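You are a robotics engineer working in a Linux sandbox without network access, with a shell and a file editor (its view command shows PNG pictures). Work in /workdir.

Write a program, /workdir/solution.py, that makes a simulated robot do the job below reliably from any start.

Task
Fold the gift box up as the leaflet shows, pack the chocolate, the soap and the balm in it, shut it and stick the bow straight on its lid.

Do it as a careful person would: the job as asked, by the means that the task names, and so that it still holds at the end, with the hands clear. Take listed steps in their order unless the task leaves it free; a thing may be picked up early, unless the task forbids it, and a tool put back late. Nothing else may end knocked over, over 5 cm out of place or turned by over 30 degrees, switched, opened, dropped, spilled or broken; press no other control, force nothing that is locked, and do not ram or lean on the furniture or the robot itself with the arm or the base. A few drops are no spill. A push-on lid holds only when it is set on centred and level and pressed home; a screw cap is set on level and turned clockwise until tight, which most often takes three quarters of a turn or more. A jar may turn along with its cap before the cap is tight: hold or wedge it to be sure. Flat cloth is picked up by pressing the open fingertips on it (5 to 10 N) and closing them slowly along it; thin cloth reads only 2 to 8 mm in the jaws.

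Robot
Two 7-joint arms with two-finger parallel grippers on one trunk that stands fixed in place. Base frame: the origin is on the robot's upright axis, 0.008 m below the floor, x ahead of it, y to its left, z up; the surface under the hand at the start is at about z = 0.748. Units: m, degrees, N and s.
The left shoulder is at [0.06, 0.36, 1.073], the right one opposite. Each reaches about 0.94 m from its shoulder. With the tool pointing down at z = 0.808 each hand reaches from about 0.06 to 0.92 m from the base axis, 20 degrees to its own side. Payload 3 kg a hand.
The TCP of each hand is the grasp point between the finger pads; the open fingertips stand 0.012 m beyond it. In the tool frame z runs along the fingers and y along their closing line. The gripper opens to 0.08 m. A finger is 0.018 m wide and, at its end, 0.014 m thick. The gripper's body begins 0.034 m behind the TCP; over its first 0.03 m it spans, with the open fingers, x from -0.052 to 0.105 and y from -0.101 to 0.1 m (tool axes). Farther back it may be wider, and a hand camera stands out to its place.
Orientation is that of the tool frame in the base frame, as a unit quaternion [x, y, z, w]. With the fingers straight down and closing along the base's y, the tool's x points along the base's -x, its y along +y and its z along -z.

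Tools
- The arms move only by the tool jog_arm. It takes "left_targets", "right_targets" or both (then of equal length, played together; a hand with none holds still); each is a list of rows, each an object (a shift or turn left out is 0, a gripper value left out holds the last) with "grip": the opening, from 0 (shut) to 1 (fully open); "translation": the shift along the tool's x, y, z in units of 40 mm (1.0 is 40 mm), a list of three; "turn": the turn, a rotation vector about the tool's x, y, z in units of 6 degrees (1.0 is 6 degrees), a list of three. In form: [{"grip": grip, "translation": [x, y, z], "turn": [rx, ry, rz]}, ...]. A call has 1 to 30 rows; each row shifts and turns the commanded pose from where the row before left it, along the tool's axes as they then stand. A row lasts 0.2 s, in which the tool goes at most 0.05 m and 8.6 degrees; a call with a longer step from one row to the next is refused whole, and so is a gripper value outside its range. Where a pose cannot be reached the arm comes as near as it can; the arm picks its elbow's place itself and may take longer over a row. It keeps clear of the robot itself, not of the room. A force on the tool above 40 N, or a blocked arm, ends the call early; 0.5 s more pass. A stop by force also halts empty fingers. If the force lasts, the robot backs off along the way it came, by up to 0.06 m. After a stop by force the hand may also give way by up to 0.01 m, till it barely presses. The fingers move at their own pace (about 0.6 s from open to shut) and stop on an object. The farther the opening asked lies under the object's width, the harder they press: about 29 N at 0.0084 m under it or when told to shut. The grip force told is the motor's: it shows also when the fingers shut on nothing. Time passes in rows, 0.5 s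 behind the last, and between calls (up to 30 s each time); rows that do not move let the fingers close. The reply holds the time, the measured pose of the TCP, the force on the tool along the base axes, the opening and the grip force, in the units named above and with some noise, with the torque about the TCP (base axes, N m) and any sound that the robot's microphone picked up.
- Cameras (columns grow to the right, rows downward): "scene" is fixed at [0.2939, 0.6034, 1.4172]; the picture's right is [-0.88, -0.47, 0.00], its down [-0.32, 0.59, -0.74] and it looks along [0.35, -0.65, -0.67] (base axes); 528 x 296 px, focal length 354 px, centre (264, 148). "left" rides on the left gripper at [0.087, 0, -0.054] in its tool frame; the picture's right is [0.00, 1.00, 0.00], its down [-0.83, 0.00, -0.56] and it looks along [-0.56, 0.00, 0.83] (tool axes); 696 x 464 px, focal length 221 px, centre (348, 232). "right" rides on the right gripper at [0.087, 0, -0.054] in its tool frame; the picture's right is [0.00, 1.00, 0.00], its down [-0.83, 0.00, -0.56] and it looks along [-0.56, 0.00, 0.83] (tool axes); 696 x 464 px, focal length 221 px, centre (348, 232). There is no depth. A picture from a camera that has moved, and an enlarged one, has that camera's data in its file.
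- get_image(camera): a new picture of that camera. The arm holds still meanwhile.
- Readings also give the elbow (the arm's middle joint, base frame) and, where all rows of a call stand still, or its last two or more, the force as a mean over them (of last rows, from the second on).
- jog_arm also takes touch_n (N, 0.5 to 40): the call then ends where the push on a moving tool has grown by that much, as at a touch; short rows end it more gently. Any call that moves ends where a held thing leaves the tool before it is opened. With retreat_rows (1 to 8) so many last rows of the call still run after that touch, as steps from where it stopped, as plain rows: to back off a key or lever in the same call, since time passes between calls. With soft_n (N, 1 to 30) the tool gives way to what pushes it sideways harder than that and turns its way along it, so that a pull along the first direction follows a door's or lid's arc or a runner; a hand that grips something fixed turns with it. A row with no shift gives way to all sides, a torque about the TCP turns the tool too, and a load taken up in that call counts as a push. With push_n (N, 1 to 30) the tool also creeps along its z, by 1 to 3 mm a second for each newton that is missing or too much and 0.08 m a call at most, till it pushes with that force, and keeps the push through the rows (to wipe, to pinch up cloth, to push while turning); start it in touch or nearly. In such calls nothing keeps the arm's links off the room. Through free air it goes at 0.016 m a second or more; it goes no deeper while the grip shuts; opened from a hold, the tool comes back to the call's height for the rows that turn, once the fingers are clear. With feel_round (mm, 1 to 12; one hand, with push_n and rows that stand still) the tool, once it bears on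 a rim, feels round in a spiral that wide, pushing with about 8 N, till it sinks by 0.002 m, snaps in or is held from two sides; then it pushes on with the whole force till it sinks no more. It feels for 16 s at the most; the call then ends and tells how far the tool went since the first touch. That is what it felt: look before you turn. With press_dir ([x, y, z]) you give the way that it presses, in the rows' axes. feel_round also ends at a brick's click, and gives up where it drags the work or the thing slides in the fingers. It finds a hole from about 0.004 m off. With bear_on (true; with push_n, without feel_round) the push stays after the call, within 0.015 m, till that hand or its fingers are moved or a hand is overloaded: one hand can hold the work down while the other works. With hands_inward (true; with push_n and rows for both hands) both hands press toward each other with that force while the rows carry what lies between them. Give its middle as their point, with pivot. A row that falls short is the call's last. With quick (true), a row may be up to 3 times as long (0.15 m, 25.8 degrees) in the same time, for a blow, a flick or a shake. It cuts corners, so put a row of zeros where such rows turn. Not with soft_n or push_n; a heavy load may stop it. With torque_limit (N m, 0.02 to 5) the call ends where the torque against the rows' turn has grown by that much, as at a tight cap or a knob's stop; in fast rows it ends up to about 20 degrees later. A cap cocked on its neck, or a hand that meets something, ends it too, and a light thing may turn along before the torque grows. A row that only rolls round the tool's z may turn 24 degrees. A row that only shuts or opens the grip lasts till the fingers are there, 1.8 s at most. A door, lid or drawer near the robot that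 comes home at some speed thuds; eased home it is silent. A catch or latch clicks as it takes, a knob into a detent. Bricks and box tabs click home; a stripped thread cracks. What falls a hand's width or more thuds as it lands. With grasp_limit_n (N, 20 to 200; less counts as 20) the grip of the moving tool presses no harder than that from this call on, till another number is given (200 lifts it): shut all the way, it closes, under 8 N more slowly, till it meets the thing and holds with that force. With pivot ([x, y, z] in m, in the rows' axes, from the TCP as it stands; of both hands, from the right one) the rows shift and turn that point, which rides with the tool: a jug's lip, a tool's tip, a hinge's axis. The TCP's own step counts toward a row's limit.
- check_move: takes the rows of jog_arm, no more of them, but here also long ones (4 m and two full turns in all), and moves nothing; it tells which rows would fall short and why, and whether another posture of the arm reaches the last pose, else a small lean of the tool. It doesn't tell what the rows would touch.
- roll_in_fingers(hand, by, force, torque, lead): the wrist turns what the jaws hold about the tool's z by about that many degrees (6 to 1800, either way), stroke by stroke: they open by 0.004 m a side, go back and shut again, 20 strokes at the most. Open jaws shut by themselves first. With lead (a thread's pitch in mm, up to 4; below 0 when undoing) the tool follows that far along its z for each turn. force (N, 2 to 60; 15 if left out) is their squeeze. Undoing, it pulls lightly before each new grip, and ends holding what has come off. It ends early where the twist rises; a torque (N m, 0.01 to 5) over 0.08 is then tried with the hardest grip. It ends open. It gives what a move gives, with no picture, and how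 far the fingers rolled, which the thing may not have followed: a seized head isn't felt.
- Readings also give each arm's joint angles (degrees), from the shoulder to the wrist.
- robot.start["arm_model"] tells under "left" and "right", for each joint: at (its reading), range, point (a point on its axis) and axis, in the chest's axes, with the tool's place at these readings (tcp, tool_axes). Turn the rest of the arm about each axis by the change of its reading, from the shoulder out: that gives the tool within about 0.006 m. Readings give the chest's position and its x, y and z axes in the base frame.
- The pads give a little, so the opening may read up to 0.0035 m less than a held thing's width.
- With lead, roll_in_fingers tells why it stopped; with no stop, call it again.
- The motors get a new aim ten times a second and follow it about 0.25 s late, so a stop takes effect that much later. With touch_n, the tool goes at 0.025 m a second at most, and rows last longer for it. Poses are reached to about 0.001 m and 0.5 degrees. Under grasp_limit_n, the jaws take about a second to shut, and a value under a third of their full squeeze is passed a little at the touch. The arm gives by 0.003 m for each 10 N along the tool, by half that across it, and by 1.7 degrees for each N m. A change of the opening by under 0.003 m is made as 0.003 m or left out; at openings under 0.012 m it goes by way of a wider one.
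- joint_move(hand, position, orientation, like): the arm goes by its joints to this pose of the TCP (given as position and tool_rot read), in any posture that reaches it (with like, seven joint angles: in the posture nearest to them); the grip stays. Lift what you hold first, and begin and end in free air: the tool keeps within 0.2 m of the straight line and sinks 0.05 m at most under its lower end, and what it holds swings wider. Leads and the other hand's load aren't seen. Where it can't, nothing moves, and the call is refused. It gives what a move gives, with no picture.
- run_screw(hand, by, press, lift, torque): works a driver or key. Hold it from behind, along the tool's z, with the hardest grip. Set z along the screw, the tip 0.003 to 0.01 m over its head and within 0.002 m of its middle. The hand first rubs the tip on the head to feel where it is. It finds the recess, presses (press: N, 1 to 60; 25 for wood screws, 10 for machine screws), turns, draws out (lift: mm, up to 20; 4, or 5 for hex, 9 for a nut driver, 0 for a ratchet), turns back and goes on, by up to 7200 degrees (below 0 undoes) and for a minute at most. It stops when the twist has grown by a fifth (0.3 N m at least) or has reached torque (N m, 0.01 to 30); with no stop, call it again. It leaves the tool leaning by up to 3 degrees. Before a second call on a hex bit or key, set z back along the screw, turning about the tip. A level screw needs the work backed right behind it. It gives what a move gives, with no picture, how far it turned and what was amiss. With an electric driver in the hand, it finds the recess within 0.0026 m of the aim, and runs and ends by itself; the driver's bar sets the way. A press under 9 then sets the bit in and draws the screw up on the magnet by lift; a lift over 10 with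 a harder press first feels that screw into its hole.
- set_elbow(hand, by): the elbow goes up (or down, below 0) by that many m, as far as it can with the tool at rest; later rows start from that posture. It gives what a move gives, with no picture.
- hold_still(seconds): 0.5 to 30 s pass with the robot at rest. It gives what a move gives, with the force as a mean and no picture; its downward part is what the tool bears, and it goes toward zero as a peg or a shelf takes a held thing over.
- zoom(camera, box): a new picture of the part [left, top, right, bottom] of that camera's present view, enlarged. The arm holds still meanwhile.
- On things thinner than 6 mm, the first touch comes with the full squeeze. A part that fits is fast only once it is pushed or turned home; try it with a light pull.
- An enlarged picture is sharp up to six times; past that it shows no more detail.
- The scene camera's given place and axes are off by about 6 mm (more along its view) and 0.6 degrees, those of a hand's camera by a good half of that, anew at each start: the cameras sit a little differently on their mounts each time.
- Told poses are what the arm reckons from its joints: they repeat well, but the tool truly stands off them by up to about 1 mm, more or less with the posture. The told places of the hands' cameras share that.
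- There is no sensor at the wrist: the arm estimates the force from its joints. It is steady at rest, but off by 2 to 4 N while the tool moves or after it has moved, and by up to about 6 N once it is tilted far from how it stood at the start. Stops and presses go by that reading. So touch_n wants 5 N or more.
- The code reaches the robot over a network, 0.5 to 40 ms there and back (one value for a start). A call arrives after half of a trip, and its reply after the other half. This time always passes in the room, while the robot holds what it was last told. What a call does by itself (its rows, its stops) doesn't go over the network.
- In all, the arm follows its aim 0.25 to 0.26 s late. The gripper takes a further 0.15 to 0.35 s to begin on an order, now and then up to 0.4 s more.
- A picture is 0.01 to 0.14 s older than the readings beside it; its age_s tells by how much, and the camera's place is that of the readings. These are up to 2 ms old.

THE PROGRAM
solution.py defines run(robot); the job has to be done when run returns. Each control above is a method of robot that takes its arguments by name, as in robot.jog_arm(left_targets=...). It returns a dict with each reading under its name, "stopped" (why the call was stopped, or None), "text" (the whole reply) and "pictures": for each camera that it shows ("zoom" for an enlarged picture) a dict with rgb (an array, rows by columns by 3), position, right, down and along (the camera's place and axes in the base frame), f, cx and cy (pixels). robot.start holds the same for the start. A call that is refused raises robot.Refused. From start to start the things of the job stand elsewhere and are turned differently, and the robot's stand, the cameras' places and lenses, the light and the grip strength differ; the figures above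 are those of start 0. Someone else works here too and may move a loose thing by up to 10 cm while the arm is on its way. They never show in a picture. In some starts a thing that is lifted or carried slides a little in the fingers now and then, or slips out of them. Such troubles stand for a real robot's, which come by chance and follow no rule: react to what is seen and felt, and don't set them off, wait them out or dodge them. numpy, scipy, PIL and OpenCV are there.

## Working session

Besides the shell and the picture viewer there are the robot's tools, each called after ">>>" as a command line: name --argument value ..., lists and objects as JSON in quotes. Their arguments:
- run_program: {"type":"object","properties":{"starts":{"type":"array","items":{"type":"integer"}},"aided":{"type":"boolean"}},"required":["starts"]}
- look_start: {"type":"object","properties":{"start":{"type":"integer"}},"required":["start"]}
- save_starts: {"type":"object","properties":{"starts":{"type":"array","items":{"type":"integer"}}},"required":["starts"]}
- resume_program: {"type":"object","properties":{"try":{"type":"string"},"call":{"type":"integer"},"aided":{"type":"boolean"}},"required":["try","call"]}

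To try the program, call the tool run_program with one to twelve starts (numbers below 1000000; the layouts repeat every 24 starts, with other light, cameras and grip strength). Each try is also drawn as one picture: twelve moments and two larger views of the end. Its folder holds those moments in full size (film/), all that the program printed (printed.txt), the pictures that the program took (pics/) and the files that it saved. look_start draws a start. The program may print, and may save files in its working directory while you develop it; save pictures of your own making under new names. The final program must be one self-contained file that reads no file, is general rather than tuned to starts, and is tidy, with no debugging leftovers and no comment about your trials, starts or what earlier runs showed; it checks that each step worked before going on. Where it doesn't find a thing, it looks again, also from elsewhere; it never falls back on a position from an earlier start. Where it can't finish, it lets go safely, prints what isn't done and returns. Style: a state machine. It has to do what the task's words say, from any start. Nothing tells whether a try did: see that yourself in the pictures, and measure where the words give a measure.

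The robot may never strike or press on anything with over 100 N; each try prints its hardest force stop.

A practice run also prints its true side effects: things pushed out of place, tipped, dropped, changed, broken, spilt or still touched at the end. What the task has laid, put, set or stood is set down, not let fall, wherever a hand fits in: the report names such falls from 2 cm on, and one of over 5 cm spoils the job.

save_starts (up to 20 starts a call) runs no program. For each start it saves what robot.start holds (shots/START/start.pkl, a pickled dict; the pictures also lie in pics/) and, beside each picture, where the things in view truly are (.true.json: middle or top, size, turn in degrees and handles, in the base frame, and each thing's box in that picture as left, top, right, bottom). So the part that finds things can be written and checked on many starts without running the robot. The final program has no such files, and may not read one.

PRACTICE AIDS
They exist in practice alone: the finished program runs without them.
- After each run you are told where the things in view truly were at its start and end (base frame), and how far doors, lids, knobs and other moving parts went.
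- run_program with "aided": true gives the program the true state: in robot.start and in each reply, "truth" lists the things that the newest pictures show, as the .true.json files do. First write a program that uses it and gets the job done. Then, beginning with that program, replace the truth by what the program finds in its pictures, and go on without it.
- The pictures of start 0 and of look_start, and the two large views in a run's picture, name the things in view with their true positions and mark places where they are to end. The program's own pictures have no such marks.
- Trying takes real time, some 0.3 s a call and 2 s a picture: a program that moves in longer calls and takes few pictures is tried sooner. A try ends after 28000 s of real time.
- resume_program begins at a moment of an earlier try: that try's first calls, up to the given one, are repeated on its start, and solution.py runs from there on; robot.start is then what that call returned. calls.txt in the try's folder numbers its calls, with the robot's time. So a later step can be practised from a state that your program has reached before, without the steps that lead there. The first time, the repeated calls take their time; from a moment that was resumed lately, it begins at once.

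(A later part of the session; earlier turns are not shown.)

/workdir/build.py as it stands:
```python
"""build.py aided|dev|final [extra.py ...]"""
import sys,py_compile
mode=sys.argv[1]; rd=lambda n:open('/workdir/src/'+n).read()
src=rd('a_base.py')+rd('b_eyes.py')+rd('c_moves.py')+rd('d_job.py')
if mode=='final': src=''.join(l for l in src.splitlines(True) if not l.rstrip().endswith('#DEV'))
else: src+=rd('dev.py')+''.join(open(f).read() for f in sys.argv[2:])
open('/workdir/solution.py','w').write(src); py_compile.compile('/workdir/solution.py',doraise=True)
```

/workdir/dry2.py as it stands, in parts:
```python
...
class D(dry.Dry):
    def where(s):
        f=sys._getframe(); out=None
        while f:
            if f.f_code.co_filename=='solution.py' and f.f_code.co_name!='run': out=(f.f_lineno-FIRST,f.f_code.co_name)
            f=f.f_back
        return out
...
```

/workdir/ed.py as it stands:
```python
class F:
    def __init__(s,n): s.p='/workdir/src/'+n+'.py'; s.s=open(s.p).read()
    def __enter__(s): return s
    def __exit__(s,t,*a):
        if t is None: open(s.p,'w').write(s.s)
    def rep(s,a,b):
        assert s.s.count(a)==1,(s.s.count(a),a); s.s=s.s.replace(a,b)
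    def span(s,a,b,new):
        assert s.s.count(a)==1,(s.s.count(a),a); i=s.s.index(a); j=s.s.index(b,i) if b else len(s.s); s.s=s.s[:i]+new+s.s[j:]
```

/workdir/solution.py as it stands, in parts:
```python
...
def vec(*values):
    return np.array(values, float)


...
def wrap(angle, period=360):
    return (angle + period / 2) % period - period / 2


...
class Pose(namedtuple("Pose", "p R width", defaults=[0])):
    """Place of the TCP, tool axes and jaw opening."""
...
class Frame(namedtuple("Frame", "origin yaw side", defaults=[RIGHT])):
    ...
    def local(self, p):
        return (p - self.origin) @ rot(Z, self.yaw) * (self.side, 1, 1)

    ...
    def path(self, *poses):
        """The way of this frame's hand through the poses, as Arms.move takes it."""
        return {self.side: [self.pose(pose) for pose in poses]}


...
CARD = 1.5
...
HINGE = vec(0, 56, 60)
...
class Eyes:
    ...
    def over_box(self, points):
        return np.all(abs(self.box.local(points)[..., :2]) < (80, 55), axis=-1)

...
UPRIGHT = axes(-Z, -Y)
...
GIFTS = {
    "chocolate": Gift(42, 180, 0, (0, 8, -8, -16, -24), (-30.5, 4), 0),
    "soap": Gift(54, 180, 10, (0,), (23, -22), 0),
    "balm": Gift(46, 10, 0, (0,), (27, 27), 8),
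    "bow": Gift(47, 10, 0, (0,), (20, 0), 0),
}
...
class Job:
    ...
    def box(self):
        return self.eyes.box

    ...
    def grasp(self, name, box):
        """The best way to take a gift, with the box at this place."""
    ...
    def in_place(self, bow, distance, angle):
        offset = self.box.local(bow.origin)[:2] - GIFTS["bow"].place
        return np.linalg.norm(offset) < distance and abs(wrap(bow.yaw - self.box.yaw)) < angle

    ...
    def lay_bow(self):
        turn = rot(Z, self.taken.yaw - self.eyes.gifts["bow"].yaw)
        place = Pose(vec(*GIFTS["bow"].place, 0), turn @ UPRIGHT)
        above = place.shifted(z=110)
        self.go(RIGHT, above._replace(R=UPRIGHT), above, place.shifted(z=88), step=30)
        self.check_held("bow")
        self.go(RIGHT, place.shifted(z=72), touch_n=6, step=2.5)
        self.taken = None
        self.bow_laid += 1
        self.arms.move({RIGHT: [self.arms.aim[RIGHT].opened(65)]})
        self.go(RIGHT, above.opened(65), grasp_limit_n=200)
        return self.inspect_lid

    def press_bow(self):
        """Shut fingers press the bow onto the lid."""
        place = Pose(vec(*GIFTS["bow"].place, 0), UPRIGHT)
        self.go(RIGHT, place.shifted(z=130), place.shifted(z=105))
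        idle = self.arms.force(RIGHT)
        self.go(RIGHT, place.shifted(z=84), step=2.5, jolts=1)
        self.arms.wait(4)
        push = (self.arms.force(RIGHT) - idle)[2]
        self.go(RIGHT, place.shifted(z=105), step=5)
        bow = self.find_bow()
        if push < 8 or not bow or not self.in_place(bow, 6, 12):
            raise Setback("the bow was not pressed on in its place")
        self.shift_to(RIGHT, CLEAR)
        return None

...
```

```bash
cd /workdir && cat > tmp/e2.py <<'E'
import sys; sys.path.insert(0,'/workdir')
from ed import F
with F('b_eyes') as f:
    f.rep("""        level = table + self.over_box(points) * (CARD + HINGE[2] * (self.folds["lid"] > 160))
""","""        level = table + self.over_box(points) * (HINGE[2] if self.folds["lid"] > 160 else CARD)
""")
with F('d_job') as f:
    f.rep("""        options = []
        for turn, shift, play in""","""        beside, options = not self.eyes.over_box(gifts[name].origin), []
        for turn, shift, play in""")
    f.rep("""            overlap = np.max(np.where((v > -62) & (v < 170), np.where(v < 55, 92, 138) - u, -99))
""","""            abreast = beside & (v > -62) & (v < 170)
            overlap = np.max(np.where(v < 55, 92, 138) - u, where=abreast, initial=-99)
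""")
    f.rep("""        if grasp.overlap > 0 and not self.eyes.over_box(last.origin):
""","""        if grasp.overlap > 0:
""")
    f.rep("""    def in_place(self, bow, distance, angle):
        offset = self.box.local(bow.origin)[:2] - GIFTS["bow"].place
        return np.linalg.norm(offset) < distance and abs(wrap(bow.yaw - self.box.yaw)) < angle
""","""    def in_place(self, bow, allowance):
        \"\"\"Whether the bow is within so many millimetres and degrees of its place.\"\"\"
        offset = self.box.local(bow.origin)[:2] - GIFTS["bow"].place
        return max(np.linalg.norm(offset), abs(wrap(bow.yaw - self.box.yaw))) < allowance
""")
    f.rep("self.in_place(bow, 4, allowance)","self.in_place(bow, allowance)")
    f.rep("self.in_place(bow, 6, 12)","self.in_place(bow, 12)")
    f.rep("""        place = Pose(vec(*GIFTS["bow"].place, 0), UPRIGHT)
""","""        place = Pose(self.box.local(self.eyes.gifts["bow"].origin) * (1, 1, 0), UPRIGHT)
""")
E
python3 tmp/e2.py && python3 build.py final && cp solution.py tmp/solution_final_086.py && awk 'length>100' solution.py; python3 build.py dev && KS="0 23" timeout 500 python3 dry2.py 0 23 2>&1 | tail -12
python3 build.py final
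sed -i 's/turn = rot(Z, self.taken.yaw - self.eyes.gifts\["bow"\].yaw)/turn = rot(Z, self.taken.yaw - self.eyes.gifts["bow"].yaw + 8 * (self.bow_laid == 0)); print("lay", self.bow_laid)/; s/^        return max(np.linalg.norm(offset), abs/        print("bow", offset.round(1), round(wrap(bow.yaw - self.box.yaw), 1))\n&/; s/^        self.go(RIGHT, place.shifted(z=105), step=5)/        print("push", round(push, 1))\n&/' solution.py; diff solution.py tmp/solution_final_086.py
```

```text
191 fold_back rJ2:4(s23 x1)
197 fold_back rJ2:5(s23 x1)
241 hold_front lJ5:8(s23 x1)
242 hold_front lJ5:6(s23 x1)
243 hold_front lJ5:6(s23 x1)
629 fold_wings rJ2:6(s23 x1)
630 fold_wings rJ2:6(s23 x1)
t 436
1450d1449
<         print("bow", offset.round(1), round(wrap(bow.yaw - self.box.yaw), 1))
1461c1460
<         turn = rot(Z, self.taken.yaw - self.eyes.gifts["bow"].yaw + 8 * (self.bow_laid == 0)); print("lay", self.bow_laid)
---
>         turn = rot(Z, self.taken.yaw - self.eyes.gifts["bow"].yaw)
1481d1479
<         print("push", round(push, 1))
```

>>> run_program --starts '[135,141,142,143,144,145]'

```text
start 135: the program ran to its end; ended at 562 s after 326 calls; force stops 0; side effects: none; picture: runs/085_start135/film.png
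truly, at the start (base frame, m): gift box middle [0.627, 0.254, 0.744], turned -68.0 degrees; chocolate middle [0.611, -0.157, 0.759], turned -93.0 degrees; gift box inside top [0.631, 0.256, 0.745], turned -68.0 degrees; soap middle [0.601, -0.071, 0.76], turned -93.0 degrees; balm middle [0.696, -0.076, 0.76], turned -93.0 degrees; bow middle [0.767, -0.153, 0.763], turned -93.0 degrees; gift box left outer wall middle [0.583, 0.362, 0.744], turned to -0.0 degrees (shut 90.0, open 0.0); gift box left front ear middle [0.508, 0.322, 0.744], turned to -0.0 degrees (shut 90.0, open 0.0); gift box left wall top middle [0.571, 0.391, 0.744], turned to 0.0 degrees (shut 90.0, open 0.0); gift box front wall middle [0.548, 0.222, 0.744], turned to 0.0 degrees (shut 90.0, open 0.0); gift box left inner wall middle [0.559, 0.421, 0.744], turned to 0.0 degrees (shut 90.0, open 0.0); gift box left back ear middle [0.664, 0.386, 0.744], turned to 0.0 degrees (shut 90.0, open 0.0); gift box back wall middle [0.707, 0.287, 0.744], turned to -0.0 degrees (shut 90.0, open 0.0); gift box right front ear middle [0.59, 0.122, 0.744], turned to -0.0 degrees (shut 90.0, open 0.0); gift box right outer wall middle [0.671, 0.147, 0.744], turned to -0.0 degrees (shut 90.0, open 0.0); gift box left lid wing middle [0.749, 0.412, 0.744], turned to 0.0 degrees (shut 90.0, open 0.0)
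truly, at the end (base frame, m): bow middle [0.558, 0.156, 0.815], turned -90.0 degrees; gift box left wall top middle [0.554, 0.261, 0.804], turned to 90.2 degrees (shut 90.0, open 0.0); gift box right wall top middle [0.557, 0.093, 0.804], turned to 90.1 degrees (shut 90.0, open 0.0); gift board middle [0.683, -0.118, 0.747], turned -93.0 degrees; gift box left outer wall middle [0.554, 0.263, 0.775], turned to 89.6 degrees (shut 90.0, open 0.0); gift box left lid wing middle [0.554, 0.255, 0.78], turned to 88.1 degrees (shut 90.0, open 0.0); gift box left inner wall middle [0.554, 0.258, 0.775], turned to 90.0 degrees (shut 90.0, open 0.0); gift box right outer wall middle [0.558, 0.091, 0.775], turned to 89.6 degrees (shut 90.0, open 0.0); gift box right lid wing middle [0.557, 0.099, 0.78], turned to 88.4 degrees (shut 90.0, open 0.0); gift box right inner wall middle [0.557, 0.096, 0.775], turned to 89.8 degrees (shut 90.0, open 0.0); gift box lid middle [0.556, 0.177, 0.802], turned to 91.4 degrees (shut 90.0, open 0.0); gift box front wall middle [0.499, 0.176, 0.774], turned to 89.4 degrees (shut 90.0, open 0.0); gift box tuck flap middle [0.502, 0.176, 0.773], turned to 88.1 degrees (shut 90.0, open 0.0); gift box back wall middle [0.611, 0.178, 0.774], turned to 90.7 degrees (shut 90.0, open 0.0)
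truly, parts that move: gift box left outer wall turns from 90 (shut) to 0 (open) degrees: -0 at the start, -1.5 to 90.4 on the way, 89.6 at the end; gift box left front ear turns from 90 (shut) to 0 (open) degrees: -0 at the start, -0 to 137.8 on the way, 89.5 at the end; gift box left wall top turns from 90 (shut) to 0 (open) degrees: 0 at the start, 0 to 103.8 on the way, 90.2 at the end; gift box front wall turns from 90 (shut) to 0 (open) degrees: 0 at the start, -3.8 to 90.2 on the way, 89.4 at the end; gift box left inner wall turns from 90 (shut) to 0 (open) degrees: 0 at the start, 0 to 103.9 on the way, 90 at the end; gift box left back ear turns from 90 (shut) to 0 (open) degrees: 0 at the start, -1.1 to 149.1 on the way, 89.5 at the end; gift box back wall turns from 90 (shut) to 0 (open) degrees: -0 at the start, -1.2 to 141.6 on the way, 90.7 at the end; gift box right front ear turns from 90 (shut) to 0 (open) degrees: -0 at the start, -0 to 137.7 on the way, 89.5 at the end
lay 0
bow [ 0.7 -0.9] 7.8
lay 1
bow [0.4 2.1] -0.1
push 16.3
bow [0.5 1.9] -1.2

start 141: the program ran to its end; ended at 553 s after 319 calls; force stops 0; side effects: none; picture: runs/085_start141/film.png
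truly, at the start (base frame, m): gift box middle [0.58, 0.16, 0.737], turned -86.0 degrees; chocolate middle [0.63, -0.194, 0.752], turned -82.0 degrees; gift box inside top [0.584, 0.16, 0.738], turned -86.0 degrees; soap middle [0.603, -0.111, 0.753], turned -82.0 degrees; balm middle [0.697, -0.097, 0.752], turned -82.0 degrees; bow middle [0.781, -0.159, 0.755], turned -82.0 degrees; gift box left front ear middle [0.489, 0.262, 0.737], turned to -0.0 degrees (shut 90.0, open 0.0); gift board middle [0.693, -0.141, 0.74], turned -82.0 degrees; gift box left outer wall middle [0.573, 0.275, 0.737], turned to -0.0 degrees (shut 90.0, open 0.0); gift box left wall top middle [0.571, 0.308, 0.737], turned to 0.0 degrees (shut 90.0, open 0.0); gift box left inner wall middle [0.569, 0.339, 0.737], turned to 0.0 degrees (shut 90.0, open 0.0); gift box front wall middle [0.495, 0.154, 0.737], turned to 0.0 degrees (shut 90.0, open 0.0); gift box left back ear middle [0.658, 0.273, 0.737], turned to 0.0 degrees (shut 90.0, open 0.0); gift box back wall middle [0.666, 0.165, 0.737], turned to -0.0 degrees (shut 90.0, open 0.0); gift box right inner wall middle [0.591, -0.02, 0.737], turned to 0.0 degrees (shut 90.0, open 0.0); gift box right front ear middle [0.503, 0.046, 0.737], turned to -0.0 degrees (shut 90.0, open 0.0)
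truly, at the end (base frame, m): bow middle [0.567, 0.093, 0.807], turned -85.0 degrees; gift box left wall top middle [0.558, 0.196, 0.797], turned to 90.0 degrees (shut 90.0, open 0.0); gift box right wall top middle [0.572, 0.029, 0.797], turned to 90.3 degrees (shut 90.0, open 0.0); gift board middle [0.693, -0.141, 0.74], turned -82.0 degrees; gift box left outer wall middle [0.557, 0.199, 0.767], turned to 89.6 degrees (shut 90.0, open 0.0); gift box left lid wing middle [0.558, 0.191, 0.772], turned to 88.1 degrees (shut 90.0, open 0.0); gift box right outer wall middle [0.572, 0.027, 0.767], turned to 89.6 degrees (shut 90.0, open 0.0); gift box left inner wall middle [0.558, 0.194, 0.767], turned to 90.2 degrees (shut 90.0, open 0.0); gift box right lid wing middle [0.571, 0.035, 0.772], turned to 88.3 degrees (shut 90.0, open 0.0); gift box right inner wall middle [0.572, 0.032, 0.767], turned to 89.6 degrees (shut 90.0, open 0.0); gift box lid middle [0.565, 0.113, 0.795], turned to 91.5 degrees (shut 90.0, open 0.0); gift box front wall middle [0.509, 0.108, 0.766], turned to 89.4 degrees (shut 90.0, open 0.0); gift box tuck flap middle [0.511, 0.108, 0.766], turned to 88.1 degrees (shut 90.0, open 0.0); gift box back wall middle [0.62, 0.118, 0.767], turned to 90.7 degrees (shut 90.0, open 0.0)
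truly, parts that move: gift box left front ear turns from 90 (shut) to 0 (open) degrees: -0 at the start, -0 to 137.5 on the way, 89.5 at the end; gift box left outer wall turns from 90 (shut) to 0 (open) degrees: -0 at the start, -1.2 to 90.4 on the way, 89.6 at the end; gift box left wall top turns from 90 (shut) to 0 (open) degrees: 0 at the start, -0.1 to 103.5 on the way, 90 at the end; gift box left inner wall turns from 90 (shut) to 0 (open) degrees: 0 at the start, 0 to 100.8 on the way, 90.2 at the end; gift box front wall turns from 90 (shut) to 0 (open) degrees: 0 at the start, -4.1 to 90.5 on the way, 89.4 at the end; gift box left back ear turns from 90 (shut) to 0 (open) degrees: 0 at the start, -1.1 to 150.2 on the way, 89.5 at the end; gift box back wall turns from 90 (shut) to 0 (open) degrees: -0 at the start, -0.7 to 141.5 on the way, 90.7 at the end; gift box right inner wall turns from 90 (shut) to 0 (open) degrees: 0 at the start, 0 to 107.3 on the way, 89.6 at the end
lay 0
bow [-0.7  1.1] 8.2
lay 1
bow [-0.7  1. ] 0.2
push 20.6
bow [-0.7  1. ] 0.2

start 142: the program ran to its end; ended at 573 s after 332 calls; force stops 0; side effects: none; picture: runs/085_start142/film.png
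truly, at the start (base frame, m): gift box middle [0.625, 0.227, 0.737], turned -83.0 degrees; chocolate middle [0.678, -0.197, 0.752], turned -83.0 degrees; gift box inside top [0.629, 0.228, 0.738], turned -83.0 degrees; soap middle [0.653, -0.113, 0.753], turned -83.0 degrees; balm middle [0.747, -0.102, 0.752], turned -83.0 degrees; bow middle [0.83, -0.165, 0.755], turned -83.0 degrees; gift box front wall middle [0.54, 0.216, 0.737], turned to 0.0 degrees (shut 90.0, open 0.0); gift box right front ear middle [0.555, 0.109, 0.737], turned to -0.0 degrees (shut 90.0, open 0.0); gift box left front ear middle [0.528, 0.324, 0.737], turned to -0.0 degrees (shut 90.0, open 0.0); gift box right outer wall middle [0.64, 0.112, 0.737], turned to -0.0 degrees (shut 90.0, open 0.0); gift board middle [0.742, -0.146, 0.74], turned -83.0 degrees; gift box left outer wall middle [0.611, 0.342, 0.737], turned to -0.0 degrees (shut 90.0, open 0.0); gift box right wall top middle [0.644, 0.08, 0.737], turned to 0.0 degrees (shut 90.0, open 0.0); gift box left wall top middle [0.607, 0.374, 0.737], turned to 0.0 degrees (shut 90.0, open 0.0); gift box right inner wall middle [0.648, 0.048, 0.737], turned to 0.0 degrees (shut 90.0, open 0.0); gift box back wall middle [0.711, 0.238, 0.737], turned to -0.0 degrees (shut 90.0, open 0.0)
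truly, at the end (base frame, m): bow middle [0.565, 0.107, 0.807], turned -82.0 degrees; gift box left wall top middle [0.551, 0.212, 0.797], turned to 92.4 degrees (shut 90.0, open 0.0); gift box right wall top middle [0.571, 0.046, 0.797], turned to 92.0 degrees (shut 90.0, open 0.0); gift box left outer wall middle [0.55, 0.214, 0.767], turned to 89.6 degrees (shut 90.0, open 0.0); gift box left lid wing middle [0.551, 0.206, 0.772], turned to 88.1 degrees (shut 90.0, open 0.0); gift box left inner wall middle [0.551, 0.209, 0.767], turned to 87.7 degrees (shut 90.0, open 0.0); gift box right outer wall middle [0.572, 0.043, 0.767], turned to 89.6 degrees (shut 90.0, open 0.0); gift box right lid wing middle [0.57, 0.051, 0.772], turned to 88.4 degrees (shut 90.0, open 0.0); gift box right inner wall middle [0.571, 0.048, 0.767], turned to 87.9 degrees (shut 90.0, open 0.0); gift board middle [0.743, -0.147, 0.74], turned -83.0 degrees; gift box lid middle [0.561, 0.129, 0.795], turned to 91.4 degrees (shut 90.0, open 0.0); gift box front wall middle [0.505, 0.122, 0.766], turned to 89.4 degrees (shut 90.0, open 0.0); gift box tuck flap middle [0.507, 0.122, 0.766], turned to 88.1 degrees (shut 90.0, open 0.0); gift box back wall middle [0.616, 0.136, 0.767], turned to 90.7 degrees (shut 90.0, open 0.0)
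truly, parts that move: gift box front wall turns from 90 (shut) to 0 (open) degrees: 0 at the start, -4.2 to 90.3 on the way, 89.4 at the end; gift box right front ear turns from 90 (shut) to 0 (open) degrees: -0 at the start, -0 to 136.3 on the way, 89.5 at the end; gift box left front ear turns from 90 (shut) to 0 (open) degrees: -0 at the start, -0 to 136.7 on the way, 89.5 at the end; gift box right outer wall turns from 90 (shut) to 0 (open) degrees: -0 at the start, -2.2 to 90.4 on the way, 89.6 at the end; gift box left outer wall turns from 90 (shut) to 0 (open) degrees: -0 at the start, -1.7 to 90.4 on the way, 89.6 at the end; gift box right wall top turns from 90 (shut) to 0 (open) degrees: 0 at the start, -0.1 to 102.1 on the way, 92 at the end; gift box left wall top turns from 90 (shut) to 0 (open) degrees: 0 at the start, 0 to 103.6 on the way, 92.4 at the end; gift box right inner wall turns from 90 (shut) to 0 (open) degrees: 0 at the start, -0.1 to 108.2 on the way, 87.9 at the end
lay 0
bow [1.1 1.6] 7.1
lay 1
bow [1.6 1.5] 1.0
push 24.4
bow [1.8 1.5] 1.1

start 143: the program ran to its end; ended at 556 s after 321 calls; force stops 0; side effects: none; picture: runs/085_start143/film.png
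truly, at the start (base frame, m): gift box middle [0.594, 0.216, 0.733], turned -89.0 degrees; chocolate middle [0.755, -0.047, 0.748], turned 95.0 degrees; gift box inside top [0.598, 0.216, 0.734], turned -89.0 degrees; soap middle [0.778, -0.132, 0.749], turned 95.0 degrees; balm middle [0.683, -0.14, 0.748], turned 95.0 degrees; bow middle [0.602, -0.074, 0.751], turned 95.0 degrees; gift board middle [0.689, -0.097, 0.736], turned 95.0 degrees; gift box front wall middle [0.509, 0.215, 0.733], turned to 0.0 degrees (shut 90.0, open 0.0); gift box back wall middle [0.68, 0.217, 0.733], turned to -0.0 degrees (shut 90.0, open 0.0); gift box left outer wall middle [0.593, 0.332, 0.733], turned to -0.0 degrees (shut 90.0, open 0.0); gift box left front ear middle [0.508, 0.323, 0.733], turned to -0.0 degrees (shut 90.0, open 0.0); gift box right outer wall middle [0.596, 0.1, 0.733], turned to -0.0 degrees (shut 90.0, open 0.0); gift box right front ear middle [0.511, 0.107, 0.733], turned to -0.0 degrees (shut 90.0, open 0.0); gift box left back ear middle [0.677, 0.325, 0.733], turned to 0.0 degrees (shut 90.0, open 0.0); gift box left wall top middle [0.592, 0.364, 0.733], turned to 0.0 degrees (shut 90.0, open 0.0); gift box right back ear middle [0.68, 0.109, 0.733], turned to 0.0 degrees (shut 90.0, open 0.0)
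truly, at the end (base frame, m): bow middle [0.566, 0.164, 0.803], turned -84.0 degrees; gift board middle [0.688, -0.097, 0.736], turned 96.0 degrees; gift box left wall top middle [0.553, 0.269, 0.793], turned to 90.5 degrees (shut 90.0, open 0.0); gift box right wall top middle [0.571, 0.102, 0.793], turned to 90.0 degrees (shut 90.0, open 0.0); gift box left outer wall middle [0.553, 0.271, 0.763], turned to 89.6 degrees (shut 90.0, open 0.0); gift box right outer wall middle [0.571, 0.1, 0.763], turned to 89.6 degrees (shut 90.0, open 0.0); gift box left lid wing middle [0.554, 0.263, 0.768], turned to 88.1 degrees (shut 90.0, open 0.0); gift box right lid wing middle [0.57, 0.107, 0.768], turned to 88.4 degrees (shut 90.0, open 0.0); gift box left inner wall middle [0.554, 0.266, 0.763], turned to 89.6 degrees (shut 90.0, open 0.0); gift box right inner wall middle [0.571, 0.104, 0.764], turned to 89.9 degrees (shut 90.0, open 0.0); gift box lid middle [0.563, 0.185, 0.791], turned to 91.4 degrees (shut 90.0, open 0.0); gift box front wall middle [0.506, 0.179, 0.763], turned to 89.4 degrees (shut 90.0, open 0.0); gift box tuck flap middle [0.508, 0.18, 0.762], turned to 88.1 degrees (shut 90.0, open 0.0); gift box back wall middle [0.617, 0.191, 0.763], turned to 90.7 degrees (shut 90.0, open 0.0)
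truly, parts that move: gift box front wall turns from 90 (shut) to 0 (open) degrees: 0 at the start, -4.2 to 91.2 on the way, 89.4 at the end; gift box back wall turns from 90 (shut) to 0 (open) degrees: -0 at the start, -0.7 to 140.5 on the way, 90.7 at the end; gift box left outer wall turns from 90 (shut) to 0 (open) degrees: -0 at the start, -0 to 90.4 on the way, 89.6 at the end; gift box left front ear turns from 90 (shut) to 0 (open) degrees: -0 at the start, -0 to 137.5 on the way, 89.5 at the end; gift box right outer wall turns from 90 (shut) to 0 (open) degrees: -0 at the start, -1.3 to 90.4 on the way, 89.6 at the end; gift box right front ear turns from 90 (shut) to 0 (open) degrees: -0 at the start, -0 to 137.4 on the way, 89.5 at the end; gift box left back ear turns from 90 (shut) to 0 (open) degrees: 0 at the start, -1.2 to 146.2 on the way, 89.5 at the end; gift box left wall top turns from 90 (shut) to 0 (open) degrees: 0 at the start, 0 to 103.4 on the way, 90.5 at the end
lay 0
bow [-0.1 -2. ] 8.8
lay 1
bow [1.1 1. ] -0.2
push 20.0
bow [1.2 1. ] -1.1

start 144: the program ran to its end; ended at 553 s after 326 calls; force stops 3, the hardest at 40 N; side effects: none; picture: runs/085_start144/film.png
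truly, at the start (base frame, m): gift box middle [0.557, 0.116, 0.742], turned -117.0 degrees; chocolate middle [0.628, -0.334, 0.757], turned -2.0 degrees; gift box inside top [0.56, 0.114, 0.743], turned -117.0 degrees; soap middle [0.541, -0.346, 0.758], turned -2.0 degrees; balm middle [0.544, -0.251, 0.757], turned -2.0 degrees; bow middle [0.619, -0.179, 0.76], turned -2.0 degrees; gift board middle [0.587, -0.263, 0.745], turned -2.0 degrees; gift box left outer wall middle [0.609, 0.22, 0.742], turned to -0.0 degrees (shut 90.0, open 0.0); gift box left wall top middle [0.624, 0.248, 0.742], turned to 0.0 degrees (shut 90.0, open 0.0); gift box left back ear middle [0.681, 0.174, 0.742], turned to 0.0 degrees (shut 90.0, open 0.0); gift box left inner wall middle [0.638, 0.277, 0.742], turned to 0.0 degrees (shut 90.0, open 0.0); gift box left front ear middle [0.531, 0.251, 0.742], turned to -0.0 degrees (shut 90.0, open 0.0); gift box back wall middle [0.634, 0.077, 0.742], turned to -0.0 degrees (shut 90.0, open 0.0); gift box right inner wall middle [0.475, -0.044, 0.742], turned to 0.0 degrees (shut 90.0, open 0.0); gift box front wall middle [0.481, 0.155, 0.742], turned to 0.0 degrees (shut 90.0, open 0.0); gift box left lid wing middle [0.756, 0.127, 0.742], turned to 0.0 degrees (shut 90.0, open 0.0)
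truly, at the end (base frame, m): bow middle [0.561, 0.013, 0.812], turned -85.0 degrees; gift board middle [0.587, -0.263, 0.745], turned -2.0 degrees; gift box left wall top middle [0.552, 0.118, 0.802], turned to 89.4 degrees (shut 90.0, open 0.0); gift box right wall top middle [0.566, -0.049, 0.802], turned to 91.0 degrees (shut 90.0, open 0.0); gift box left outer wall middle [0.552, 0.12, 0.772], turned to 89.6 degrees (shut 90.0, open 0.0); gift box right outer wall middle [0.567, -0.051, 0.772], turned to 89.6 degrees (shut 90.0, open 0.0); gift box left lid wing middle [0.552, 0.113, 0.777], turned to 88.2 degrees (shut 90.0, open 0.0); gift box right lid wing middle [0.566, -0.043, 0.777], turned to 88.3 degrees (shut 90.0, open 0.0); gift box left inner wall middle [0.552, 0.116, 0.772], turned to 90.7 degrees (shut 90.0, open 0.0); gift box right inner wall middle [0.566, -0.046, 0.772], turned to 88.9 degrees (shut 90.0, open 0.0); gift box lid middle [0.56, 0.035, 0.8], turned to 91.5 degrees (shut 90.0, open 0.0); gift box front wall middle [0.503, 0.03, 0.771], turned to 89.3 degrees (shut 90.0, open 0.0); gift box tuck flap middle [0.505, 0.03, 0.771], turned to 88.0 degrees (shut 90.0, open 0.0); gift box back wall middle [0.615, 0.04, 0.772], turned to 90.7 degrees (shut 90.0, open 0.0)
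truly, parts that move: gift box left outer wall turns from 90 (shut) to 0 (open) degrees: -0 at the start, -1.7 to 90.4 on the way, 89.6 at the end; gift box left wall top turns from 90 (shut) to 0 (open) degrees: 0 at the start, 0 to 103.9 on the way, 89.4 at the end; gift box left back ear turns from 90 (shut) to 0 (open) degrees: 0 at the start, -1.1 to 150.2 on the way, 89.5 at the end; gift box left inner wall turns from 90 (shut) to 0 (open) degrees: 0 at the start, 0 to 102.3 on the way, 90.7 at the end; gift box left front ear turns from 90 (shut) to 0 (open) degrees: -0 at the start, -0 to 137.6 on the way, 89.5 at the end; gift box back wall turns from 90 (shut) to 0 (open) degrees: -0 at the start, -0.7 to 142.7 on the way, 90.7 at the end; gift box right inner wall turns from 90 (shut) to 0 (open) degrees: 0 at the start, -0.1 to 108.2 on the way, 88.9 at the end; gift box front wall turns from 90 (shut) to 0 (open) degrees: 0 at the start, -4.2 to 90.7 on the way, 89.3 at the end
lay 0
bow [ 0.  -0.5] 8.0
lay 1
bow [ 0.9 -0.1] 0.0
push 22.5
bow [0.2 0. ] 0.1

start 145: the program ran to its end; ended at 557 s after 322 calls; force stops 1, the hardest at 40 N; side effects: none; picture: runs/085_start145/film.png
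truly, at the start (base frame, m): gift box middle [0.582, 0.228, 0.735], turned -92.0 degrees; chocolate middle [0.728, -0.093, 0.75], turned 100.0 degrees; gift box inside top [0.586, 0.228, 0.736], turned -92.0 degrees; soap middle [0.758, -0.175, 0.751], turned 100.0 degrees; balm middle [0.664, -0.191, 0.751], turned 100.0 degrees; bow middle [0.578, -0.132, 0.754], turned 100.0 degrees; gift box left outer wall middle [0.586, 0.344, 0.735], turned to -0.0 degrees (shut 90.0, open 0.0); gift box left back ear middle [0.67, 0.334, 0.735], turned to 0.0 degrees (shut 90.0, open 0.0); gift box left wall top middle [0.587, 0.376, 0.735], turned to 0.0 degrees (shut 90.0, open 0.0); gift box back wall middle [0.669, 0.226, 0.735], turned to -0.0 degrees (shut 90.0, open 0.0); gift box left inner wall middle [0.588, 0.408, 0.735], turned to 0.0 degrees (shut 90.0, open 0.0); gift box left front ear middle [0.501, 0.339, 0.735], turned to -0.0 degrees (shut 90.0, open 0.0); gift box front wall middle [0.497, 0.231, 0.735], turned to 0.0 degrees (shut 90.0, open 0.0); gift box left lid wing middle [0.758, 0.323, 0.735], turned to 0.0 degrees (shut 90.0, open 0.0); gift box lid middle [0.753, 0.223, 0.735], turned to -0.0 degrees (shut 90.0, open 0.0); gift box right back ear middle [0.664, 0.118, 0.735], turned to 0.0 degrees (shut 90.0, open 0.0)
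truly, at the end (base frame, m): bow middle [0.567, 0.122, 0.806], turned -83.0 degrees; gift board middle [0.666, -0.147, 0.738], turned 100.0 degrees; gift box left wall top middle [0.555, 0.226, 0.795], turned to 88.7 degrees (shut 90.0, open 0.0); gift box right wall top middle [0.572, 0.06, 0.795], turned to 91.3 degrees (shut 90.0, open 0.0); gift box left outer wall middle [0.555, 0.228, 0.765], turned to 89.6 degrees (shut 90.0, open 0.0); gift box left lid wing middle [0.555, 0.221, 0.771], turned to 88.1 degrees (shut 90.0, open 0.0); gift box right outer wall middle [0.572, 0.057, 0.765], turned to 89.6 degrees (shut 90.0, open 0.0); gift box left inner wall middle [0.555, 0.224, 0.766], turned to 91.4 degrees (shut 90.0, open 0.0); gift box right lid wing middle [0.571, 0.065, 0.771], turned to 88.3 degrees (shut 90.0, open 0.0); gift box right inner wall middle [0.572, 0.062, 0.766], turned to 88.6 degrees (shut 90.0, open 0.0); gift box lid middle [0.564, 0.143, 0.793], turned to 91.5 degrees (shut 90.0, open 0.0); gift box front wall middle [0.507, 0.137, 0.765], turned to 89.4 degrees (shut 90.0, open 0.0); gift box tuck flap middle [0.51, 0.137, 0.764], turned to 88.1 degrees (shut 90.0, open 0.0)
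truly, parts that move: gift box left outer wall turns from 90 (shut) to 0 (open) degrees: -0 at the start, -1.6 to 90.4 on the way, 89.6 at the end; gift box left back ear turns from 90 (shut) to 0 (open) degrees: 0 at the start, -1.1 to 149.3 on the way, 89.5 at the end; gift box left wall top turns from 90 (shut) to 0 (open) degrees: 0 at the start, -0.1 to 103.6 on the way, 88.7 at the end; gift box back wall turns from 90 (shut) to 0 (open) degrees: -0 at the start, -0.7 to 141.9 on the way, 90.7 at the end; gift box left inner wall turns from 90 (shut) to 0 (open) degrees: 0 at the start, -0.1 to 103.1 on the way, 91.4 at the end; gift box left front ear turns from 90 (shut) to 0 (open) degrees: -0 at the start, -0 to 138 on the way, 89.5 at the end; gift box front wall turns from 90 (shut) to 0 (open) degrees: 0 at the start, -4.2 to 90.3 on the way, 89.4 at the end; gift box left lid wing turns from 90 (shut) to 0 (open) degrees: 0 at the start, -0.4 to 119.1 on the way, 88.1 at the end
lay 0
bow [-0.4 -1.7] 7.1
lay 1
bow [1.1 0.8] 1.1
push 19.4
bow [0.9 1.1] 1.1
```

```bash
cd /workdir && python3 build.py final && diff solution.py tmp/solution_final_086.py && echo same; rm -rf tmp/src_086; cp -r src tmp/src_086; grep -n "print\|DEV\|truth\|open(" solution.py; python3 -c "print([s%24 for s in (146,147,50021,77314,120007,233335,345680,456790,567901,679012,790123,901233)])"
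```

```text
same
1534:            print(f"{state.__name__}: {setback}")
1538:            print("Not done:", job.undone())
[2, 3, 5, 10, 7, 7, 8, 22, 13, 4, 19, 9]
```

>>> run_program --starts '[146,147,50021,77314,120007,233339,345680,456790,567901,679012,790123,901233]'

```text
start 146: the program ran to its end; ended at 547 s after 306 calls; force stops 0; side effects: none; picture: runs/086_start146/film.png
truly, at the start (base frame, m): gift box middle [0.564, 0.258, 0.748], turned -102.0 degrees; chocolate middle [0.559, -0.088, 0.763], turned -95.0 degrees; gift box inside top [0.568, 0.257, 0.749], turned -102.0 degrees; soap middle [0.551, -0.001, 0.764], turned -95.0 degrees; balm middle [0.646, -0.009, 0.764], turned -95.0 degrees; bow middle [0.715, -0.088, 0.767], turned -95.0 degrees; gift box front wall middle [0.48, 0.276, 0.748], turned to 0.0 degrees (shut 90.0, open 0.0); gift box left front ear middle [0.504, 0.382, 0.748], turned to -0.0 degrees (shut 90.0, open 0.0); gift box left outer wall middle [0.588, 0.372, 0.748], turned to -0.0 degrees (shut 90.0, open 0.0); gift box left wall top middle [0.595, 0.403, 0.748], turned to 0.0 degrees (shut 90.0, open 0.0); gift box back wall middle [0.648, 0.24, 0.748], turned to -0.0 degrees (shut 90.0, open 0.0); gift box right front ear middle [0.459, 0.17, 0.748], turned to -0.0 degrees (shut 90.0, open 0.0); gift box right outer wall middle [0.54, 0.145, 0.748], turned to -0.0 degrees (shut 90.0, open 0.0); gift box left back ear middle [0.669, 0.346, 0.748], turned to 0.0 degrees (shut 90.0, open 0.0); gift box left inner wall middle [0.602, 0.434, 0.748], turned to 0.0 degrees (shut 90.0, open 0.0); gift board middle [0.633, -0.051, 0.751], turned -95.0 degrees
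truly, at the end (base frame, m): bow middle [0.561, 0.183, 0.818], turned -80.0 degrees; gift board middle [0.633, -0.052, 0.751], turned -95.0 degrees; gift box left wall top middle [0.544, 0.285, 0.808], turned to 90.8 degrees (shut 90.0, open 0.0); gift box right wall top middle [0.573, 0.12, 0.808], turned to 91.4 degrees (shut 90.0, open 0.0); gift box left outer wall middle [0.543, 0.287, 0.778], turned to 89.6 degrees (shut 90.0, open 0.0); gift box right outer wall middle [0.573, 0.118, 0.778], turned to 89.6 degrees (shut 90.0, open 0.0); gift box left lid wing middle [0.544, 0.279, 0.784], turned to 88.1 degrees (shut 90.0, open 0.0); gift box right lid wing middle [0.571, 0.125, 0.784], turned to 88.4 degrees (shut 90.0, open 0.0); gift box left inner wall middle [0.544, 0.282, 0.779], turned to 89.4 degrees (shut 90.0, open 0.0); gift box right inner wall middle [0.572, 0.122, 0.779], turned to 88.5 degrees (shut 90.0, open 0.0); gift box lid middle [0.558, 0.202, 0.806], turned to 91.4 degrees (shut 90.0, open 0.0); gift box front wall middle [0.503, 0.193, 0.778], turned to 89.4 degrees (shut 90.0, open 0.0); gift box tuck flap middle [0.505, 0.193, 0.777], turned to 88.1 degrees (shut 90.0, open 0.0)
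truly, parts that move: gift box front wall turns from 90 (shut) to 0 (open) degrees: 0 at the start, -4.2 to 90.1 on the way, 89.4 at the end; gift box left front ear turns from 90 (shut) to 0 (open) degrees: -0 at the start, -0 to 137.3 on the way, 89.5 at the end; gift box left outer wall turns from 90 (shut) to 0 (open) degrees: -0 at the start, -1.6 to 90.4 on the way, 89.6 at the end; gift box left wall top turns from 90 (shut) to 0 (open) degrees: 0 at the start, -0.1 to 103.5 on the way, 90.8 at the end; gift box back wall turns from 90 (shut) to 0 (open) degrees: -0 at the start, -1.1 to 142.6 on the way, 90.7 at the end; gift box right front ear turns from 90 (shut) to 0 (open) degrees: -0 at the start, -0 to 137.4 on the way, 89.5 at the end; gift box right outer wall turns from 90 (shut) to 0 (open) degrees: -0 at the start, -2 to 90.4 on the way, 89.6 at the end; gift box left back ear turns from 90 (shut) to 0 (open) degrees: 0 at the start, -1.1 to 148.9 on the way, 89.5 at the end

start 147: the program ran to its end; ended at 533 s after 306 calls; force stops 0; side effects: none; picture: runs/086_start147/film.png
truly, at the start (base frame, m): gift box middle [0.592, 0.191, 0.732], turned -92.0 degrees; chocolate middle [0.597, -0.226, 0.747], turned -82.0 degrees; gift box inside top [0.596, 0.191, 0.733], turned -92.0 degrees; soap middle [0.57, -0.143, 0.748], turned -82.0 degrees; balm middle [0.664, -0.13, 0.747], turned -82.0 degrees; bow middle [0.748, -0.192, 0.75], turned -82.0 degrees; gift box back wall middle [0.678, 0.188, 0.732], turned to -0.0 degrees (shut 90.0, open 0.0); gift box right back ear middle [0.672, 0.08, 0.732], turned to 0.0 degrees (shut 90.0, open 0.0); gift board middle [0.66, -0.174, 0.735], turned -82.0 degrees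; gift box right outer wall middle [0.588, 0.075, 0.732], turned to -0.0 degrees (shut 90.0, open 0.0); gift box front wall middle [0.506, 0.194, 0.732], turned to 0.0 degrees (shut 90.0, open 0.0); gift box left back ear middle [0.68, 0.296, 0.732], turned to 0.0 degrees (shut 90.0, open 0.0); gift box lid middle [0.762, 0.185, 0.732], turned to -0.0 degrees (shut 90.0, open 0.0); gift box left outer wall middle [0.596, 0.307, 0.732], turned to -0.0 degrees (shut 90.0, open 0.0); gift box right wall top middle [0.586, 0.043, 0.732], turned to 0.0 degrees (shut 90.0, open 0.0); gift box right front ear middle [0.503, 0.086, 0.732], turned to -0.0 degrees (shut 90.0, open 0.0)
truly, at the end (base frame, m): bow middle [0.563, 0.076, 0.802], turned -89.0 degrees; gift board middle [0.66, -0.174, 0.735], turned -82.0 degrees; gift box left wall top middle [0.562, 0.18, 0.792], turned to 90.4 degrees (shut 90.0, open 0.0); gift box right wall top middle [0.563, 0.013, 0.792], turned to 89.7 degrees (shut 90.0, open 0.0); gift box left outer wall middle [0.562, 0.182, 0.762], turned to 89.6 degrees (shut 90.0, open 0.0); gift box left lid wing middle [0.561, 0.175, 0.767], turned to 88.1 degrees (shut 90.0, open 0.0); gift box right outer wall middle [0.563, 0.01, 0.762], turned to 89.6 degrees (shut 90.0, open 0.0); gift box left inner wall middle [0.562, 0.178, 0.762], turned to 89.8 degrees (shut 90.0, open 0.0); gift box right lid wing middle [0.562, 0.018, 0.767], turned to 88.4 degrees (shut 90.0, open 0.0); gift box right inner wall middle [0.563, 0.015, 0.762], turned to 90.2 degrees (shut 90.0, open 0.0); gift box lid middle [0.563, 0.096, 0.79], turned to 91.5 degrees (shut 90.0, open 0.0); gift box front wall middle [0.506, 0.096, 0.761], turned to 89.3 degrees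 (shut 90.0, open 0.0); gift box tuck flap middle [0.508, 0.096, 0.761], turned to 88.1 degrees (shut 90.0, open 0.0); gift box back wall middle [0.618, 0.097, 0.762], turned to 90.7 degrees (shut 90.0, open 0.0)
truly, parts that move: gift box back wall turns from 90 (shut) to 0 (open) degrees: -0 at the start, -0.7 to 141.2 on the way, 90.7 at the end; gift box right back ear turns from 90 (shut) to 0 (open) degrees: 0 at the start, -4.4 to 149.2 on the way, 89.5 at the end; gift box right outer wall turns from 90 (shut) to 0 (open) degrees: -0 at the start, -1.7 to 90.4 on the way, 89.6 at the end; gift box front wall turns from 90 (shut) to 0 (open) degrees: 0 at the start, -4.2 to 90.2 on the way, 89.3 at the end; gift box left back ear turns from 90 (shut) to 0 (open) degrees: 0 at the start, -1.2 to 147.7 on the way, 89.5 at the end; gift box lid turns from 90 (shut) to 0 (open) degrees: -0 at the start, -52.7 to 91.5 on the way, 91.5 at the end; gift box left outer wall turns from 90 (shut) to 0 (open) degrees: -0 at the start, -1.3 to 90.4 on the way, 89.6 at the end; gift box right wall top turns from 90 (shut) to 0 (open) degrees: 0 at the start, -0.1 to 101.9 on the way, 89.7 at the end

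start 50021: the program ran to its end; ended at 545 s after 312 calls; force stops 0; side effects: none; picture: runs/086_start50021/film.png
truly, at the start (base frame, m): gift box middle [0.632, 0.195, 0.732], turned -72.0 degrees; chocolate middle [0.581, -0.19, 0.747], turned -80.0 degrees; gift box inside top [0.636, 0.196, 0.733], turned -72.0 degrees; soap middle [0.551, -0.108, 0.748], turned -80.0 degrees; balm middle [0.645, -0.092, 0.748], turned -80.0 degrees; bow middle [0.731, -0.152, 0.751], turned -80.0 degrees; gift board middle [0.642, -0.136, 0.735], turned -80.0 degrees; gift box left front ear middle [0.518, 0.272, 0.732], turned to -0.0 degrees (shut 90.0, open 0.0); gift box left outer wall middle [0.596, 0.305, 0.732], turned to -0.0 degrees (shut 90.0, open 0.0); gift box left wall top middle [0.586, 0.336, 0.732], turned to 0.0 degrees (shut 90.0, open 0.0); gift box front wall middle [0.551, 0.168, 0.732], turned to 0.0 degrees (shut 90.0, open 0.0); gift box left inner wall middle [0.576, 0.366, 0.732], turned to 0.0 degrees (shut 90.0, open 0.0); gift box left back ear middle [0.679, 0.324, 0.732], turned to 0.0 degrees (shut 90.0, open 0.0); gift box back wall middle [0.714, 0.222, 0.732], turned to -0.0 degrees (shut 90.0, open 0.0); gift box right inner wall middle [0.688, 0.024, 0.732], turned to 0.0 degrees (shut 90.0, open 0.0); gift box right front ear middle [0.585, 0.066, 0.732], turned to -0.0 degrees (shut 90.0, open 0.0)
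truly, at the end (base frame, m): bow middle [0.568, 0.116, 0.803], turned -87.0 degrees; gift board middle [0.642, -0.136, 0.735], turned -80.0 degrees; gift box left wall top middle [0.562, 0.22, 0.793], turned to 90.0 degrees (shut 90.0, open 0.0); gift box right wall top middle [0.571, 0.053, 0.792], turned to 91.8 degrees (shut 90.0, open 0.0); gift box left outer wall middle [0.562, 0.223, 0.763], turned to 89.6 degrees (shut 90.0, open 0.0); gift box right outer wall middle [0.571, 0.051, 0.763], turned to 89.6 degrees (shut 90.0, open 0.0); gift box left lid wing middle [0.562, 0.215, 0.768], turned to 88.1 degrees (shut 90.0, open 0.0); gift box left inner wall middle [0.562, 0.218, 0.763], turned to 90.2 degrees (shut 90.0, open 0.0); gift box right lid wing middle [0.57, 0.059, 0.768], turned to 88.4 degrees (shut 90.0, open 0.0); gift box right inner wall middle [0.57, 0.056, 0.763], turned to 88.1 degrees (shut 90.0, open 0.0); gift box lid middle [0.567, 0.137, 0.79], turned to 91.5 degrees (shut 90.0, open 0.0); gift box front wall middle [0.51, 0.134, 0.762], turned to 89.4 degrees (shut 90.0, open 0.0); gift box tuck flap middle [0.512, 0.134, 0.761], turned to 88.0 degrees (shut 90.0, open 0.0); gift box back wall middle [0.622, 0.139, 0.763], turned to 90.7 degrees (shut 90.0, open 0.0)
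truly, parts that move: gift box left front ear turns from 90 (shut) to 0 (open) degrees: -0 at the start, -0 to 137.6 on the way, 89.5 at the end; gift box left outer wall turns from 90 (shut) to 0 (open) degrees: -0 at the start, -1.4 to 90.4 on the way, 89.6 at the end; gift box left wall top turns from 90 (shut) to 0 (open) degrees: 0 at the start, -0.1 to 103.8 on the way, 90 at the end; gift box front wall turns from 90 (shut) to 0 (open) degrees: 0 at the start, -4.3 to 90.3 on the way, 89.4 at the end; gift box left inner wall turns from 90 (shut) to 0 (open) degrees: 0 at the start, 0 to 106.2 on the way, 90.2 at the end; gift box left back ear turns from 90 (shut) to 0 (open) degrees: 0 at the start, -1.1 to 149.7 on the way, 89.5 at the end; gift box back wall turns from 90 (shut) to 0 (open) degrees: -0 at the start, -0.8 to 141.9 on the way, 90.7 at the end; gift box right inner wall turns from 90 (shut) to 0 (open) degrees: 0 at the start, 0 to 107 on the way, 88.1 at the end

start 77314: the program ran to its end; ended at 521 s after 300 calls; force stops 0; side effects: none; picture: runs/086_start77314/film.png
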